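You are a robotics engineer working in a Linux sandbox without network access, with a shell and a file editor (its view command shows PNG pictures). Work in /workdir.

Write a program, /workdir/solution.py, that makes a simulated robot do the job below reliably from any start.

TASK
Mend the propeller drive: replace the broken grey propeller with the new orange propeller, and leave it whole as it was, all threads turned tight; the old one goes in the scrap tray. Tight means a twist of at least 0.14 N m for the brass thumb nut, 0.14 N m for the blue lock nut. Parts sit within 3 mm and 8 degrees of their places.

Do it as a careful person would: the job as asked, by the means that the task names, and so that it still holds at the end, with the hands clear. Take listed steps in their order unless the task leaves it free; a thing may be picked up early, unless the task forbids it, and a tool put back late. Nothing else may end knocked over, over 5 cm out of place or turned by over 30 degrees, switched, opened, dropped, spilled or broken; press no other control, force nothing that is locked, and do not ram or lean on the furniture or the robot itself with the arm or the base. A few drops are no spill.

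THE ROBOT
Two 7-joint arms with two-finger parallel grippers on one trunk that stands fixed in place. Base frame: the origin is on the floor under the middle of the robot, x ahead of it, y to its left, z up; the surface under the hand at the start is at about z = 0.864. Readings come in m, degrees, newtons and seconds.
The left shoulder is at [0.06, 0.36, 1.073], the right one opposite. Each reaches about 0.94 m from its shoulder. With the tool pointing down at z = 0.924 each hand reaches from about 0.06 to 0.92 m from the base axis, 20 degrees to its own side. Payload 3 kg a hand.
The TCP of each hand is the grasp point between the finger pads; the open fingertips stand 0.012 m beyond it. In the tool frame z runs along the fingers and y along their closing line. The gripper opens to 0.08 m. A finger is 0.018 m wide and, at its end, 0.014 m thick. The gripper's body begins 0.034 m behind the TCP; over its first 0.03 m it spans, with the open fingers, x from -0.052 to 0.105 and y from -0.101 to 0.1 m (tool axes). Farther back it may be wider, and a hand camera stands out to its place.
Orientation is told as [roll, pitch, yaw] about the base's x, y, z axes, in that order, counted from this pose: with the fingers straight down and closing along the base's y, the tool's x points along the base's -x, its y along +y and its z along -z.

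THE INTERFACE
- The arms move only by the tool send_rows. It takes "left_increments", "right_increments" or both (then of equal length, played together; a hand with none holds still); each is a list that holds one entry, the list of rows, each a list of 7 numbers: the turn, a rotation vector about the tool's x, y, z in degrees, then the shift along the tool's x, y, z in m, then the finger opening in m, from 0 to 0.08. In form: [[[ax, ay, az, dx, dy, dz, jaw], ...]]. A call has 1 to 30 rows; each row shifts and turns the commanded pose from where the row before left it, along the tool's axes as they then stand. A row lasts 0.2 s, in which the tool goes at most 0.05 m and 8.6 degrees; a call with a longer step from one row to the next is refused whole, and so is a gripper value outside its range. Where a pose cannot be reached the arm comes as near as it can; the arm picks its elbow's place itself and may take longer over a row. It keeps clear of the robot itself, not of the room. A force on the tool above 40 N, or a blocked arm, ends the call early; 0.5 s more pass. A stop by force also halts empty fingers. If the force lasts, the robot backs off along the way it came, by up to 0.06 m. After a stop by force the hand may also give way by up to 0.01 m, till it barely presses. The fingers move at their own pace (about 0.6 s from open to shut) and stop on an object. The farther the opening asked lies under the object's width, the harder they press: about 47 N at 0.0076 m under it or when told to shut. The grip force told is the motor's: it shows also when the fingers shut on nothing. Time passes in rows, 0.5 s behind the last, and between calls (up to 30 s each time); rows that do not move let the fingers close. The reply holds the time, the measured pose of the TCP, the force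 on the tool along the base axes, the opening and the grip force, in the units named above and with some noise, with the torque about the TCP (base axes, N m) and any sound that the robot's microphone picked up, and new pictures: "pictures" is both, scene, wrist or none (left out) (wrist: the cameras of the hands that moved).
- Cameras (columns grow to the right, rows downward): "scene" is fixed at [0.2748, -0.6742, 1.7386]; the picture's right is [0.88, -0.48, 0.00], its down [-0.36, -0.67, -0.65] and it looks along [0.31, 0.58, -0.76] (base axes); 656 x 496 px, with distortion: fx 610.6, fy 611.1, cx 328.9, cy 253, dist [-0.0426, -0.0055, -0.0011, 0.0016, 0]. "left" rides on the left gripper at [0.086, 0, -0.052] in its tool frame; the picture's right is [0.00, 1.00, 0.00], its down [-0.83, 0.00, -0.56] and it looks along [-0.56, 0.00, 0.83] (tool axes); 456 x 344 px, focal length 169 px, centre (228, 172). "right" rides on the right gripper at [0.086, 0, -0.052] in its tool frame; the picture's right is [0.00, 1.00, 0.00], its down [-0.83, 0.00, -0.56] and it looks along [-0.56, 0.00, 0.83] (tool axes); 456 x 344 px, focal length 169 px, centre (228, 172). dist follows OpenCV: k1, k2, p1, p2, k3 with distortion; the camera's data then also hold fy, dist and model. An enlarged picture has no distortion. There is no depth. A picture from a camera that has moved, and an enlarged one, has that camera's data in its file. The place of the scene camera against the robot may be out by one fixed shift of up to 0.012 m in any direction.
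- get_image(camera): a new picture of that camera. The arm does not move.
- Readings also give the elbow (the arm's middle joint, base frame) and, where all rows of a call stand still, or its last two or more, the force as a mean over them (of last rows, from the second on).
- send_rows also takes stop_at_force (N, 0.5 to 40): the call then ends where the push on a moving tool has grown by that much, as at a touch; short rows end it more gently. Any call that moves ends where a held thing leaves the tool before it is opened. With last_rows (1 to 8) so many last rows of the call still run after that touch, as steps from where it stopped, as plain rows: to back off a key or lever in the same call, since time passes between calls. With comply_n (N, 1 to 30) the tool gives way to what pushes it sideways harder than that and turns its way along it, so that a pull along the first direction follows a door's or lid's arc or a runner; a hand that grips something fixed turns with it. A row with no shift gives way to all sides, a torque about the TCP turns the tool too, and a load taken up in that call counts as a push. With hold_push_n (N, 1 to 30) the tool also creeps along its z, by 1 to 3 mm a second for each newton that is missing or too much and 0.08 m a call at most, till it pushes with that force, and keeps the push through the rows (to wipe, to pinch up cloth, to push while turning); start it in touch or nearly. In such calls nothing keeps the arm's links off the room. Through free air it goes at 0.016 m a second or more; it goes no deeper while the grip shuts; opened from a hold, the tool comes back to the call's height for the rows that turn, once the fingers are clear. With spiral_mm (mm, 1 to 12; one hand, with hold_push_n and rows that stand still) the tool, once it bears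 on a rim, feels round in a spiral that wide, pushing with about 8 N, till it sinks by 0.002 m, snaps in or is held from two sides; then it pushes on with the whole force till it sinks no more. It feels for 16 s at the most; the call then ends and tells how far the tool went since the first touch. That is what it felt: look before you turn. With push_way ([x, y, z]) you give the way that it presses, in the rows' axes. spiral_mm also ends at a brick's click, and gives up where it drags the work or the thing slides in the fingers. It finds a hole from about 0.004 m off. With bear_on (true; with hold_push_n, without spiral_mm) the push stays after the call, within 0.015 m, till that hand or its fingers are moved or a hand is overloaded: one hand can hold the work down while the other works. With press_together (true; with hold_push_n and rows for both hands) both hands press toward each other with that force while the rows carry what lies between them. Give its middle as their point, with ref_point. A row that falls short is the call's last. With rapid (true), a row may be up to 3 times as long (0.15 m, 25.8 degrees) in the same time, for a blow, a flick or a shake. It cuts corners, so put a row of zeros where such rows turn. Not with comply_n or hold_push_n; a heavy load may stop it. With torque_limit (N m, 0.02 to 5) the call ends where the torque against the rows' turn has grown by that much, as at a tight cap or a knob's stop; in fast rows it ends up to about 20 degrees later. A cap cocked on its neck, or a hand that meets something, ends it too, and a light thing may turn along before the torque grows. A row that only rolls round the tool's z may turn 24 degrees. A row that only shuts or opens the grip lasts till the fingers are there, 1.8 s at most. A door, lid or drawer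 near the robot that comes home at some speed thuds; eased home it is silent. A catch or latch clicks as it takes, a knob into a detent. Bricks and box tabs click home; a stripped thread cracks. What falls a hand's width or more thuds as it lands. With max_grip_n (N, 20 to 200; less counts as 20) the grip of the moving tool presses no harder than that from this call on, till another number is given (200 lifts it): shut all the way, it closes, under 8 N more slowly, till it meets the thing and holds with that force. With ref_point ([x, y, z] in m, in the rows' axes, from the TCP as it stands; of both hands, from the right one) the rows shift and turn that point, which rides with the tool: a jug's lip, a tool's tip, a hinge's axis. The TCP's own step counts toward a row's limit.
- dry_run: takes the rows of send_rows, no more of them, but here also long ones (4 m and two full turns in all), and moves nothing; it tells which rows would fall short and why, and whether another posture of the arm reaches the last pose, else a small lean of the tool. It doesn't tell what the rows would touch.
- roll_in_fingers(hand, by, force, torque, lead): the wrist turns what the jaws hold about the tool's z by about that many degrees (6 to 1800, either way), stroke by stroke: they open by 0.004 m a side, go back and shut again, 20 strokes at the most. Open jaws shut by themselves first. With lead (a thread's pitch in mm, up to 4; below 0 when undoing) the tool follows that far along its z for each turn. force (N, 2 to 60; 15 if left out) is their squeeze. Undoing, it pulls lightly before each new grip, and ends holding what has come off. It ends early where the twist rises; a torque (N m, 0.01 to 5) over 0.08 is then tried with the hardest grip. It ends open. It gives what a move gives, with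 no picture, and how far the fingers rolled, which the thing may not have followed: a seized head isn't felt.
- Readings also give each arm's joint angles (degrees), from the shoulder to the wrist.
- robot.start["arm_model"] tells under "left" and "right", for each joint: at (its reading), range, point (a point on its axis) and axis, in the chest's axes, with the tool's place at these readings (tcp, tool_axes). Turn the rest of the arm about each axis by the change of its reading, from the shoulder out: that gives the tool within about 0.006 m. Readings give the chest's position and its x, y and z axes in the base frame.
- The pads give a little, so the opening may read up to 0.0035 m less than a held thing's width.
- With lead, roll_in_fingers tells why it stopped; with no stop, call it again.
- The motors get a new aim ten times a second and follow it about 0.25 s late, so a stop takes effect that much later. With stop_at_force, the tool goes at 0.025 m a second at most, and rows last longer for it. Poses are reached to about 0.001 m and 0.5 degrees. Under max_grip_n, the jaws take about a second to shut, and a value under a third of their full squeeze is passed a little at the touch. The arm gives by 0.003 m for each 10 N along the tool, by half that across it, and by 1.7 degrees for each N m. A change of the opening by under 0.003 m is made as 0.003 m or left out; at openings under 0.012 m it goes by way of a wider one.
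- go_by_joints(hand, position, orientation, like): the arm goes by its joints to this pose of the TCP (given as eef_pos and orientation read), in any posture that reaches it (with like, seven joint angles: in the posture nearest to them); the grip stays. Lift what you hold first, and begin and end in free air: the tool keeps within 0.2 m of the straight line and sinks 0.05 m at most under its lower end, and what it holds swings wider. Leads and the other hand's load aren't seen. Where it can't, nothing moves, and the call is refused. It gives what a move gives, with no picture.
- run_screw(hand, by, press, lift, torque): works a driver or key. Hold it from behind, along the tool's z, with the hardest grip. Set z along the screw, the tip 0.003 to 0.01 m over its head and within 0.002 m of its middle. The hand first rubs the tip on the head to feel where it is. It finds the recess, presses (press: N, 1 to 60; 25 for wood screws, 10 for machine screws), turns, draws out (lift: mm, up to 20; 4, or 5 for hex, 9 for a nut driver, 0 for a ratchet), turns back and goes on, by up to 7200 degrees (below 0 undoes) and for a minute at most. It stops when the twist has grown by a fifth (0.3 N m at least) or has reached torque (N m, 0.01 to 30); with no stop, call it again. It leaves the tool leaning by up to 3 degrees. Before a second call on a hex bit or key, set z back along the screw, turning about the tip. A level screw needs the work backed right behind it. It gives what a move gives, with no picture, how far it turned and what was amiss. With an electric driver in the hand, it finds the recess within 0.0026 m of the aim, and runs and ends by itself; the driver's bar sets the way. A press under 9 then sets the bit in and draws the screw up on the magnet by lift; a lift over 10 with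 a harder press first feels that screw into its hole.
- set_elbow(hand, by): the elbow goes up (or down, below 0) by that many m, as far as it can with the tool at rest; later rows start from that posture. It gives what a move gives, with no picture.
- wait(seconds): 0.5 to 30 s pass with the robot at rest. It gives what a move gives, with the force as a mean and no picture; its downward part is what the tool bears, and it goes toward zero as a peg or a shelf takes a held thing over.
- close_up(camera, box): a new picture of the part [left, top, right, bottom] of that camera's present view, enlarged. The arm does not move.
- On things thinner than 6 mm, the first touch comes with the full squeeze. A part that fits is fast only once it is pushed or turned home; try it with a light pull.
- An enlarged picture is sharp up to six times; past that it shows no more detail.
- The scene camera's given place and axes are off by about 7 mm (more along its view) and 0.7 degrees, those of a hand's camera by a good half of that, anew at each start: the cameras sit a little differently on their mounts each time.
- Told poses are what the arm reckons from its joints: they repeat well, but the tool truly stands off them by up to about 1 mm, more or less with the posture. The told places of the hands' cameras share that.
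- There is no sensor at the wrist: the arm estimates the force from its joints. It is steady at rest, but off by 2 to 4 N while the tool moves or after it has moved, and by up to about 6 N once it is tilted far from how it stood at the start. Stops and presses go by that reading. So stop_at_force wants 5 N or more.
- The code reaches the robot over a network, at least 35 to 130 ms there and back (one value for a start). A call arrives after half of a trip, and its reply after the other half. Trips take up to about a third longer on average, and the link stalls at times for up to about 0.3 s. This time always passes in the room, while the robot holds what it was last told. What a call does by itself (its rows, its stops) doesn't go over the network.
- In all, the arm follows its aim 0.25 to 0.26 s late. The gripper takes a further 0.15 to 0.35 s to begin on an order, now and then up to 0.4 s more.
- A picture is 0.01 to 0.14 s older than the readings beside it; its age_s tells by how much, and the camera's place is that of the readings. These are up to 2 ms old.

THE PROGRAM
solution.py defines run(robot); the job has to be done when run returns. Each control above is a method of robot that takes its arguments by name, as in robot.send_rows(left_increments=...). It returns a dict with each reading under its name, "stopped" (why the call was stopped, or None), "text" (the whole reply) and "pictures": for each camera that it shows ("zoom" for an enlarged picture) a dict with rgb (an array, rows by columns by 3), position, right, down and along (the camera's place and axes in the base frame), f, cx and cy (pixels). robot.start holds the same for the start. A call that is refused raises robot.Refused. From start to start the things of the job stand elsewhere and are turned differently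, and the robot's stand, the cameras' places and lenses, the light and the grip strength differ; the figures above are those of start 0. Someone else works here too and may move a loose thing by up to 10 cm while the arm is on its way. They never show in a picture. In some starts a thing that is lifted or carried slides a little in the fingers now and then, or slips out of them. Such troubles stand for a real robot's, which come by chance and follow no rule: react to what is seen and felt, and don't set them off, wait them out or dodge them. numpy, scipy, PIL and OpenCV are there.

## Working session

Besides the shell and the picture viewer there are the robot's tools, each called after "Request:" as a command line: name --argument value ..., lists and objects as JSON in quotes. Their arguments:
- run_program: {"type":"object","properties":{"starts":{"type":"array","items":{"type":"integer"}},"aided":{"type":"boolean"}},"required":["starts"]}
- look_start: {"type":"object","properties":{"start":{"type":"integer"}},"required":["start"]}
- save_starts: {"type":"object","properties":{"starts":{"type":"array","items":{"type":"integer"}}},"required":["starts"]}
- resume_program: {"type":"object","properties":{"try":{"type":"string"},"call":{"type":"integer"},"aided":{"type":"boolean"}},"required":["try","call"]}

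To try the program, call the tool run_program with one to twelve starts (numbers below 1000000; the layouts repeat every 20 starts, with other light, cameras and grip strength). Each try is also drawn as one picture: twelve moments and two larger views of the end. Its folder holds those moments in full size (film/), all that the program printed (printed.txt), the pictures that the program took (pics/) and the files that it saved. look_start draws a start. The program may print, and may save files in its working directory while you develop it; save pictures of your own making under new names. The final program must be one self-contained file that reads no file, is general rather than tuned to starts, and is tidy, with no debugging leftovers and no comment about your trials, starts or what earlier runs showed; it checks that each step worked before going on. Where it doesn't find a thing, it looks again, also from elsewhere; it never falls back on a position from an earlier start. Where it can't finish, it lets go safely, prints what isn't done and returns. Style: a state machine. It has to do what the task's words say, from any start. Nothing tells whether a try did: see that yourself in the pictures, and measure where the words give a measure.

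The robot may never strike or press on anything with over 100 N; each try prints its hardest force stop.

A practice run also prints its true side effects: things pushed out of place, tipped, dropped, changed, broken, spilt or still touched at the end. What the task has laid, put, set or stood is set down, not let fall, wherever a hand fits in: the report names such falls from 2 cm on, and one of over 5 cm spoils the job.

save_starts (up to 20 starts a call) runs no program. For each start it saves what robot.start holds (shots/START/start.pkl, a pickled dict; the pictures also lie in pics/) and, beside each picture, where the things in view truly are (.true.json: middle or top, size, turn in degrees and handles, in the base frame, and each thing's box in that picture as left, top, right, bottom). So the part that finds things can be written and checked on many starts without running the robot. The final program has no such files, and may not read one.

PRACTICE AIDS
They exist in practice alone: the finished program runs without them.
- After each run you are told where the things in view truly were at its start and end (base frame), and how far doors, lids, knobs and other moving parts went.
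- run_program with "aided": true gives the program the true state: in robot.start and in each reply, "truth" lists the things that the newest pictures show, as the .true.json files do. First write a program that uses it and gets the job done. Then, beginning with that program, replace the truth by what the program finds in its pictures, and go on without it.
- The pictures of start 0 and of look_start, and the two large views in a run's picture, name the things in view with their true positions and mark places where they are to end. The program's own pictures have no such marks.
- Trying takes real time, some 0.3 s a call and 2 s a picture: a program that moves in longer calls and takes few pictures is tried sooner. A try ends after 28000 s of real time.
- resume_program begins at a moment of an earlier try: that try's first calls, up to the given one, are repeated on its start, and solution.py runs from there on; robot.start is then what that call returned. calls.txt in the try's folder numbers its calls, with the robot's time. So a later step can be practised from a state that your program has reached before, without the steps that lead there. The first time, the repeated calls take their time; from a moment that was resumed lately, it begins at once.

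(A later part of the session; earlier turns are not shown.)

```bash
cd /workdir && cat src/c_job.py
```

```text
# --------------------------------------------------------------------------------------- the job

SHAFT_TIP = 0.043        # heights over the backplate
TRAVEL = 0.105
CONE_GRIP = CONE_HEIGHTS[-1] - PALM
PITCH = 0.00125
THREAD = 6 * PITCH       # how far a nut is screwed on
TIGHT = 0.17             # N m, with a margin over what is asked
TRAY_FLOOR = BENCH + 0.004
MAX_SETBACKS = 6         # in one step


class Part:
    """A part of the drive: its build, how it is gripped, and what is known of its whereabouts."""

    def __init__(self, name, shape, foot, thickness, hang, widths, opening):
        self.name, self.shape = name, shape
        self.foot, self.thickness = foot, thickness   # of its seat, over the backplate
        self.hang = hang                              # from the TCP down to its foot, when held
        self.widths, self.opening = widths, opening   # of the fingers: on it, and clear of it
        self.seated_top = None                        # as felt before it was taken off
        self.place, self.angle = None, 0.0            # off the drive


class State(Enum):
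    SURVEY = auto()
    MEASURE = auto()
    NEXT_STEP = auto()
    TAKE_OFF = auto()
    PICK_UP = auto()
    PARK = auto()
    SCRAP = auto()
    MOUNT = auto()
    SEAT = auto()
    RECOVER = auto()
    GIVE_UP = auto()
    CLEAR = auto()
    DONE = auto()


class Job:
    """The state machine. Each state is the method of its name, which returns the next state."""

    def __init__(self, robot):
        self.robot = robot
        self.arms = [Arm(robot, 'left'), Arm(robot, 'right')]
        self.cone = Part('spinner cone', CONE_SHAPE, 0, 0.074, CONE_GRIP, (0.036, 0.061), WIDE_OPEN)
        self.blue = Part('blue lock nut', ring_shape(0.0118, 0.011, BLUE), 0.028, 0.011, 0.0135,
                         (0.019, 0.0247), 0.040)
        self.brass = Part('brass thumb nut', ring_shape(0.0133, 0.011, BRASS), 0.017, 0.011, 0.0135,
                          (0.022, 0.0277), 0.042)
        self.washer = Part('washer', ring_shape(0.0135, 0.005, GREY), 0.012, 0.005, 0.0132,
                           (0.022, 0.0274), 0.042)
        self.old = Part('old propeller', OLD_SHAPE, 0, 0.012, 0.0138, (0.024, 0.031), 0.042)
        self.new = Part('new propeller', NEW_SHAPE, 0, 0.012, 0.0155, (0.024, 0.031), 0.044)
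        self.nuts, self.propellers = (self.blue, self.brass), (self.old, self.new)
        kept = [self.cone, self.blue, self.brass, self.washer]
        self.steps = ([(part, State.PARK) for part in kept]
                      + [(self.old, State.SCRAP), (self.new, State.MOUNT)]
                      + [(part, State.MOUNT) for part in reversed(kept)])
        self.part = self.goal = self.arm = None   # of the step at hand
        self.worker = self.fetcher = None         # the arms by the tray and by the new propeller
        self.tray = self.bench = self.blades = None
        self.plate = PLATE
        self.setbacks = 0

    def run(self):
        state = State.SURVEY
        while state is not State.DONE:
            try:
                state = getattr(self, state.name.lower())()
            except (Setback, self.robot.Refused) as setback:
                print(f'{state.name}: {setback}')
                state = self.after_setback(state, setback)

    def after_setback(self, state, setback):
        self.setbacks += 1
        if isinstance(setback, Slipped):
            self.arm.load = None
        if state in (State.GIVE_UP, State.CLEAR):
            return State.CLEAR if state is State.GIVE_UP else State.DONE
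        if self.setbacks > MAX_SETBACKS:
            return State.GIVE_UP
        return State.RECOVER if self.part else State.SURVEY

    # States

    def survey(self):
        """Find the drive, the tray and the new propeller; each new attempt looks from elsewhere."""
        x, y, height = [(0.52, 0.26, 0.36), (0.58, 0.32, 0.32), (0.46, 0.2, 0.42)][self.setbacks % 3]
        for arm in self.arms:
            arm.travel((x, y * arm.sign), BENCH + height, 0, WIDE_OPEN)
        views = {arm: arm.look() for arm in self.arms}
        drive = locate(list(views.values()), DRIVE_SHAPE, at((0.7, 0), PLATE), (0.22, 0.4))
        if drive.colour < 0.3:
            raise Setback('the drive is not in sight')
        for arm in self.arms:
            arm.shaft = drive.place

        def sight(shape, height, name):
            found = {arm: locate([view], shape, at((0.7, 0.33 * arm.sign), height), (0.2, 0.33))
                     for arm, view in views.items()}
            best = max(found.values(), key=lambda match: match.colour + 2 * match.edges)
            if best.colour < 0.4 or best.edges < 0.28:
                raise Setback(f'the {name} is not in sight')
            return best, self.arms[0] if best.place[1] > drive.place[1] else self.arms[1]

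        self.tray, self.worker = sight(TRAY_SHAPE, BENCH, 'scrap tray')
        found, self.fetcher = sight(NEW_SHAPE, STAND, self.new.name)
        self.new.place, self.new.angle = found.place, found.angle
        self.bench = bare_bench(views[self.worker])
        return State.MEASURE

    def measure(self):
        """Each hand looks at the cone from two sides, which gives the shaft and its camera's error."""
        for arm in dict.fromkeys([self.fetcher, self.worker]):
            self.use(arm)
            sights = self.look_from_both_sides(CONE_SHAPE, arm.shaft, 'cone')
            arm.shaft = at(np.mean([found.place for found, _, _ in sights], 0), PLATE)
            error = np.mean([axes.T @ (found.place - arm.shaft) for found, _, axes in sights], 0)
            arm.lens_shift = arm.lens_shift - error
        arm.turn_to(0)
        view = arm.look(arm.shaft, 0.11)
        found = locate([view], OLD_SHAPE, arm.shaft, (0, 0))
        if found.colour < 0.4 or found.edges < 0.35:
            raise Setback('the old propeller is not in sight')
        self.blades = self.old.angle = whole_blade([view], found)
        return State.NEXT_STEP

    def next_step(self):
        if self.part:
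            self.steps.pop(0)
        if not self.steps:
            self.part = None
            print('The propeller is replaced.')
            return State.CLEAR
        self.part, self.goal = self.steps[0]
        self.setbacks = 0
        self.use(self.fetcher if self.part is self.new else self.worker)
        if self.part is self.new and self.fetcher is not self.worker:
            self.centre_on_shaft(self.plate + SHAFT_TIP - 0.004, 0.022)
        return State.PICK_UP if self.goal is State.MOUNT else State.TAKE_OFF

    def take_off(self):
        arm, part = self.arm, self.part
        top = self.feel_top()
        if part.seated_top is None:
            if abs(top - self.plate - part.foot - part.thickness) > (0.008 if part is self.cone else 0.003):
                raise Setback(f'the {part.name} is not felt in its seat')
            part.seated_top = top
            if part in (self.cone, self.blue):
                self.plate = top - part.foot - part.thickness
        height = top - part.thickness + part.hang
        if part is self.blue:
            self.centre_on_shaft(height, part.opening)
        if part is not self.cone:
            arm.go(at(arm.shaft, top + FINGERTIPS + 0.003), jaw=part.opening)
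            arm.send(shift_row(part.opening))
            arm.go(at(arm.shaft, height), step=0.008)
        if part in self.nuts:
            self.unscrew()
        else:
            arm.grip(part)
        arm.go(at(arm.shaft, arm.aim[2] + 0.014), step=0.002 if part is self.cone else 0.005)
        arm.go(at(arm.shaft, self.plate + SHAFT_TIP + part.hang + 0.018), step=0.01)
        return self.goal

    def pick_up(self):
        arm, part = self.arm, self.part
        self.hover_over_part()
        yaw = arm.yaw_along(part.angle, part.place)
        first_yaw, cramped = yaw, False
        if part not in self.propellers:
            first_yaw = yaw + 90 * arm.sign
            cramped = min(self.room(y) for y in np.linspace(first_yaw, yaw, 7)) < 0.004
            if cramped:
                first_yaw = yaw = max(arm.middle_yaw(part.place) + np.arange(-130, 131, 10), key=self.room)
        arm.lean = 5.0 if part is self.new else 0.0
        height = part.place[2] + part.hang + (0.004 if part is self.cone else 0)
        target = at(part.place - (part.hang - part.thickness / 2) * tool_axes(yaw, arm.lean)[:, 2], height)
        arm.arrive(at(target, arm.aim[2]), first_yaw, part.opening + (0 if part is self.cone else 0.004))
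        if arm.feel_down(height, step=0.005) and arm.position[2] > height + 0.006:
            raise Setback(f'the hand met something on its way to the {part.name}')
        if first_yaw != yaw:
            arm.squeeze(20)
            arm.release(part.opening)
            arm.turn_to(yaw)
        if part is self.cone:
            arm.feel_down(height - 0.010)
        arm.grip(part)
        arm.go(at(arm.aim, arm.aim[2] + 0.025), step=0.007)
        arm.lean *= 0.7
        return State.PARK if cramped else self.goal

    def park(self):
        """Stand the held part on a bare place of the bench."""
        arm, part = self.arm, self.part
        grip_yaw = arm.yaw
        yaw = arm.yaw_along(90, arm.aim) if part in (self.cone, *self.propellers) else 0
        for _ in range(3):
            spot = self.choose_spot()
            arm.travel(spot, self.plate + TRAVEL, yaw)
            places, bare = bare_bench(arm.look())
            if bare[np.argmin(np.linalg.norm(places - spot, axis=1))] > 0.03:
                break
            self.bench[1][np.linalg.norm(places - spot, axis=1) < 0.05] = 0
        else:
            raise Setback('no bare place is found on the bench')
        arm.arrive(at(spot, BENCH + part.hang + 0.022))
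        if not arm.feel_down(BENCH + part.hang - 0.008):
            raise Setback('the bench is not felt')
        arm.release(part.opening)
        part.place, part.angle = spot, yaw
        self.hover_over_part()
        return State.NEXT_STEP if self.goal is State.PARK else State.PICK_UP

    def scrap(self):
        """Lay the old propeller in the tray."""
        arm, part = self.arm, self.part
        whole_side = np.sign(np.cos(np.radians(part.angle - arm.yaw)))
        for _ in range(4):
            across = arm.yaw_along(self.tray.angle, self.tray.place) + 90 * arm.sign
            arm.travel(self.tray.place, self.plate + TRAVEL, across)
            found = locate([arm.look()], TRAY_SHAPE, self.tray.place, (0.15, 0.15))
            if found.colour < 0.4 or found.edges < 0.25:
                self.tray = self.tray._replace(place=self.tray.place + (0.03, 0.04 * arm.sign, 0))
                continue
            self.tray = found
            yaw = arm.yaw_along(found.angle, found.place)
            hub = found.place - 0.018 * whole_side * heading(yaw)
            arm.arrive(at(hub, self.plate + TRAVEL), yaw)
            arm.arrive(at(hub, BENCH + 0.09))
            again = locate([arm.look()], TRAY_SHAPE, found.place, (0.06, 0.06), found.angle)
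            moved = again.place - found.place
            if abs(moved @ heading(yaw)) > 0.03 or abs(moved @ heading(yaw + 90)) > 0.01:
                continue
            arm.arrive(at(hub, TRAY_FLOOR + part.hang + 0.03), step=0.02)
            if arm.feel_down(TRAY_FLOOR + part.hang - 0.008) and arm.position[2] < TRAY_FLOOR + part.hang + 0.012:
                arm.release(part.opening)
                arm.go(at(hub, BENCH + 0.09), step=0.02)
                part.place = at(hub, TRAY_FLOOR)
                return State.NEXT_STEP
        part.angle = arm.yaw + 90 * (1 - whole_side)
        raise Setback('the floor of the tray is not found')

    def mount(self):
        """Lower the held part over the shaft and let go once it cannot fall off."""
        arm, part = self.arm, self.part
        yaw = arm.yaw_along(self.blades, arm.shaft)
        arm.travel(arm.shaft, self.plate + TRAVEL, yaw)
        if part in self.nuts:
            yaw = arm.middle_yaw(arm.shaft) + STROKE / 2
        target = arm.shaft - (part.hang - part.thickness / 2) * tool_axes(yaw, arm.lean)[:, 2]
        seated = self.plate + part.foot + part.hang
        on_tip = self.plate + SHAFT_TIP + part.hang
        arm.arrive(at(target, min(on_tip + 0.014, arm.aim[2])), yaw, step=0.02)
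        if part is self.cone:
            arm.arrive(at(target, seated + 0.028), step=0.008)
        arm.feel_down(seated - 0.005, step=0.003, force=6)
        if part is not self.cone and arm.position[2] > on_tip - 0.003:
            arm.send(shift_row(0) * 5, hold_push_n=10, spiral_mm=4)
            if 'sank' not in arm.reply['text'] and arm.position[2] > on_tip - 0.003:
                raise Setback(f'the {part.name} does not go onto the shaft')
        if part in self.nuts:
            arm.send(shift_row(0, 0.002) + roll_rows(0, STROKE))
        if part is self.cone:
            self.snap_cone()
        arm.release(part.opening)
        part.place = None
        arm.go(at(arm.aim, arm.aim[2] + 0.02), step=0.01)
        arm.lean = 0.0
        return State.SEAT

    def seat(self):
        """Feel whether the part on the shaft is home, and bring it there if it is not."""
        arm, part = self.arm, self.part
        home = self.old.seated_top if part is self.new else part.seated_top
        tight = part not in self.nuts
        for _ in range(4):
            top = self.feel_top()
            if top < home - 0.003:
                raise Setback(f'the {part.name} is not on the shaft')
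            if top < home + (0.0025 if part is self.new else 0.0012) and tight:
                return State.NEXT_STEP
            if part is self.cone:
                arm.grip(part)
                self.snap_cone()
            else:
                arm.go(at(arm.shaft, top + FINGERTIPS + 0.003), jaw=part.opening)
                arm.send(shift_row(part.opening))
                arm.go(at(arm.shaft, top - part.thickness + part.hang), step=0.008)
                if part in self.nuts:
                    tight = self.screw_down(top - home)
                else:
                    arm.grip(part)
                    self.twist_down()
            arm.release(part.opening)
            arm.go(at(arm.shaft, arm.aim[2] + 0.02), step=0.01)
        raise Setback(f'the {part.name} does not go home')

    def recover(self):
        """Find out where the part is now, and take the step up from there."""
        arm, part = self.arm, self.part
        if arm.load:
            arm.go(at(arm.aim, max(arm.aim[2], self.plate + TRAVEL)), step=0.008)
            return State.PARK
        arm.lean = 0.0
        arm.release(part.opening)
        arm.go(at(arm.aim, max(arm.aim[2], self.plate + TRAVEL)), step=0.02)
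        if np.linalg.norm((arm.aim - arm.shaft)[:2]) < 0.03:
            if self.feel_top() > self.plate + part.foot + part.thickness - 0.003:
                return State.SEAT if self.goal is State.MOUNT else State.TAKE_OFF
        part.place = at(arm.aim, BENCH)
        self.search()
        return State.PICK_UP

    def give_up(self):
        """Set down what is held, and tell what is left to do."""
        verbs = {State.PARK: 'take off', State.SCRAP: 'scrap', State.MOUNT: 'fit'}
        print('Not done: ' + '; '.join(f'{verbs[goal]} the {part.name}' for part, goal in self.steps))
        arm = self.arm
        if arm and arm.load:
            arm.travel(self.choose_spot(), self.plate + TRAVEL)
            arm.feel_down(BENCH + FINGERTIPS, step=0.005)
            arm.release(arm.load.opening)
        return State.CLEAR

    def clear(self):
        for arm in self.arms:
            self.rest(arm)
        return State.DONE

    # Arms

    def rest(self, arm):
        arm.lean = 0.0
        arm.go(at(arm.aim, max(arm.aim[2], self.plate + TRAVEL + 0.02)), step=0.025)
        arm.go(at((0.5, 0.34 * arm.sign), BENCH + 0.36), 0)

    def use(self, arm):
        if self.arm and self.arm is not arm:
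            self.rest(self.arm)
        self.arm = arm

    # Finding things

    def look_from_both_sides(self, shape, place, name):
        """Two opposite close views of a thing; the camera's errors cancel in their mean."""
        arm, sights = self.arm, []
        arm.travel(place, place[2] + 0.13, 0)
        for yaw in (0, -180 * arm.sign):
            if yaw:
                arm.arrive(at(place, arm.aim[2]), yaw)
            view = arm.look(place + shape.face.mean(0), 0.062)
            found = locate([view], shape, place, (0.024, 0.024), free_depth=True)
            if found.colour < 0.2 or found.edges < 0.35:
                raise Setback(f'the {name} is not seen from close by')
            sights.append((found, view, arm.axes))
        return sights

    def hover_over_part(self):
        """Bring the hand right over the loose part and see exactly where that lies now."""
        arm, part = self.arm, self.part
        for _ in range(4):
            if np.linalg.norm((arm.aim - part.place)[:2]) > 0.05:
                arm.travel(part.place, self.plate + TRAVEL, arm.yaw_along(part.angle, part.place), part.opening)
            if part is self.new:
                sights = [found for found, _, _ in self.look_from_both_sides(part.shape, part.place, part.name)]
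                part.place = (sights[0].place + sights[1].place) / 2
                part.angle = sights[0].angle + wrap(sights[1].angle - sights[0].angle, 180) / 2
            arm.arrive(at(part.place, part.place[2] + 0.105), arm.yaw_along(part.angle, part.place), step=0.025)
            view = arm.look(part.place + part.shape.face.mean(0), 0.05 if part.thickness < 0.012 else 0.07)
            found = locate([view], part.shape, part.place, (0.03, 0.03), free_depth=part is self.cone)
            if found.colour < 0.4 or found.edges < 0.33:
                self.search()
            elif np.linalg.norm((found.place - part.place)[:2]) > (0.003 if part is self.new else 0.012):
                part.place = at(found.place, part.place[2])
            else:
                if part is not self.new:
                    part.place = at(found.place, part.place[2])
                if part is self.old:
                    part.angle = whole_blade([arm.look()], found)
                if part is self.cone:
                    angle, clearness = slot_angle(view, found.place)
                    if clearness < 0.4:
                        part.angle += 60
                        continue
                    part.angle = angle
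                return
        raise Setback(f'the {part.name} is not found from close by')

    def search(self):
        """Look over the bench for the part, from above its last place and from around that."""
        arm, part = self.arm, self.part
        for dx, dy in [(0, 0), (-0.05, 0.16), (-0.05, -0.16), (0.04, 0.32), (0.04, -0.32)]:
            x = np.clip(part.place[0] + dx - 0.04, 0.52, 0.7)
            y = arm.sign * np.clip(arm.sign * part.place[1] + dy, -0.04, 0.7)
            arm.travel((x, y), BENCH + 0.27, 0, WIDE_OPEN)
            found = locate([arm.look()], part.shape, at((0.73, y), BENCH), (0.2, 0.22))
            if found.colour > 0.4 and found.edges > 0.4:
                part.place = found.place
                if part in self.propellers:
                    part.angle = found.angle
                return
        raise Setback(f'the {part.name} is nowhere in sight')

    def choose_spot(self):
        """A bare place in easy reach that leaves the hand room by the drive and the other parts."""
        places, bare = self.bench

        def distance(place):
            return np.linalg.norm((places - place)[:, :2], axis=1)

        from_drive = distance(self.arm.shaft)
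        lack = (np.maximum((0.6 if self.part is self.cone else 0.28) - from_drive, 0)
                + 4 * np.maximum(distance(self.arm.shoulder) - 0.72, 0)
                + 4 * np.maximum(0.6 - places[:, 0], 0)
                + 8 * np.maximum((0.08 if self.part is self.cone else 0.06) - bare, 0))
        for other in (self.cone, self.blue, self.brass, self.washer):
            if other is not self.part and other.place is not None:
                gap = 0.22 if self.cone in (other, self.part) else 0.075
                lack += 2 * np.maximum(gap - distance(other.place), 0)
        return places[np.argmin(from_drive + 5 * lack)]

    def room(self, yaw):
        """The least gap between the hand, down at the loose part with this yaw, and other things."""
        arm, part = self.arm, self.part
        things = [(*arm.shaft[:2], 0.06, self.plate)]
        things += [(*(arm.shaft + r * heading(self.blades))[:2], 0.015, self.plate)
                   for r in np.arange(-0.12, 0.121, 0.03)]
        rim = Shape.place(rectangle(0.145, 0.05, 0, 80), np.array([[*self.tray.place, self.tray.angle]]))[0]
        things += [(x, y, 0.004, BENCH + 0.022) for x, y, _ in rim]
        things += [(*other.place[:2], other.widths[1] / 2, other.place[2] + other.thickness)
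                   for other in (self.cone, self.blue, self.brass, self.washer)
                   if other is not part and other.place is not None]
        finger = part.opening / 2 + 0.008
        hand = [(0, y, 0.011, -FINGERTIPS) for y in (-finger, finger)]
        hand += [(0, y, 0.04, PALM) for y in (-0.065, -0.03, 0.03, 0.065)] + [(-0.07, 0, 0.04, PALM)]
        things, hand = np.array(things), np.array(hand)
        discs = Shape.place(hand[:, :3] * (1, 1, 0), np.array([[*part.place, yaw]]))[0]
        gaps = np.linalg.norm(discs[:, None, :2] - things[:, :2], axis=2) - hand[:, 2:3] - things[:, 2]
        return gaps[things[:, 3] > part.place[2] + part.hang + hand[:, 3:] - 0.005].min()

    # Work at the shaft

    def over_shaft(self, yaw, jaw):
        arm = self.arm
        if np.linalg.norm((arm.aim - arm.shaft)[:2]) > 0.004:
            arm.travel(arm.shaft, self.plate + TRAVEL, yaw, jaw)
        else:
            arm.go(at(arm.shaft, arm.aim[2]), yaw, jaw)

    def feel_top(self):
        """Height of the top of what sits on the shaft: felt with the palm or the fingertips."""
        arm, part = self.arm, self.part
        reach = -PALM if part is self.cone else FINGERTIPS
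        seated = self.plate + part.foot + part.thickness + reach
        yaw = arm.yaw_along(self.blades, arm.shaft)
        self.over_shaft(yaw, WIDE_OPEN if part is self.cone else 0.016)
        arm.send(shift_row(arm.jaw))
        start = seated + (0.008 if part.seated_top is None and part is not self.new else 0.016)
        if arm.aim[2] > start and self.setbacks == 0:
            arm.arrive(at(arm.shaft, start), step=0.02)
        arm.feel_down(seated - 0.008)
        return arm.position[2] - reach

    def centre_on_shaft(self, height, opening):
        """Close the fingers on the shaft in two directions: they draw the hand onto its line."""
        arm = self.arm
        yaw = arm.yaw_along(self.blades, arm.shaft)
        self.over_shaft(yaw, arm.jaw)
        arm.go(at(arm.shaft, height + 0.013), jaw=opening, step=0.02)
        arm.send(shift_row(opening))
        for yaw in (yaw, yaw + 90 * arm.sign):
            arm.arrive(at(arm.shaft, height), yaw, step=0.008)
            if arm.squeeze(30) < 0.004:
                raise Setback('the shaft is not felt')
            closing = heading(yaw + 90)
            arm.shaft = arm.shaft + closing * ((arm.position - arm.shaft) @ closing)
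            arm.release(opening)

    def unscrew(self):
        """Undo the nut stroke by stroke, till a light pull lifts it."""
        arm, part = self.arm, self.part
        rise, pull = PITCH * STROKE / 360, 0.003
        arm.turn_to(arm.middle_yaw(arm.shaft) - STROKE / 2)
        for _ in range(14):
            arm.go(at(arm.shaft, arm.aim[2]))
            arm.grip(part)
            arm.send(roll_rows(0, -STROKE, -rise))
            before = arm.position[2]
            arm.send(shift_row(0, -pull) + shift_row(0))
            if arm.position[2] > before + 0.6 * pull:
                arm.turn_to(arm.yaw_along(self.blades, arm.shaft) + 90 * arm.sign)
                return
            arm.load = None
            clear = arm.read('width') + 0.008
            arm.send(shift_row(0, pull) + shift_row(clear) + roll_rows(clear, STROKE))
        raise Setback(f'the {part.name} does not come off')

    def screw_down(self, left):
        """Screw the nut down by this much and till the fingers slip; tells whether it is tight."""
        arm, part = self.arm, self.part
        advance = PITCH * STROKE / 360
        seated = arm.aim[2] - max(left, 0)
        clear = part.widths[1] + 0.007
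        for _ in range(int(np.ceil(min(max(left, 0), 2 * THREAD) / advance + 0.7))):
            arm.turn_to(arm.middle_yaw(arm.shaft) + STROKE / 2, clear)
            arm.grip(part)
            arm.send(roll_rows(0, STROKE, min(advance, arm.aim[2] - seated)))
            arm.release(clear)
        arm.go(at(arm.shaft, arm.aim[2]), arm.middle_yaw(arm.shaft) + 60)
        arm.reply = self.robot.roll_in_fingers(hand=arm.side, by=60, force=15, torque=TIGHT, lead=1000 * PITCH)
        arm.aim_as_measured()
        return 'rose to the torque' in (arm.reply['stopped'] or '')

    def twist_down(self):
        """Press the held part down lightly and turn it to and fro, so that it finds its way."""
        self.arm.send(roll_rows(0, 21, step=3) + roll_rows(0, -42, step=3) + roll_rows(0, 21, step=3),
                      hold_push_n=6)

    def snap_cone(self):
        """Push the held cone down till it snaps onto the backplate."""
        arm = self.arm
        home = self.cone.seated_top - PALM
        if arm.position[2] > home + 0.009:
            self.twist_down()
        for _ in range(14):
            arm.send(shift_row(0, 0.002))
            if 'snap' in arm.reply['text'] or arm.read('contact_force')[2] > 28:
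                break
        arm.go(at(arm.aim, arm.position[2] + 0.001), step=0.004)


def run(robot):
    Job(robot).run()
```

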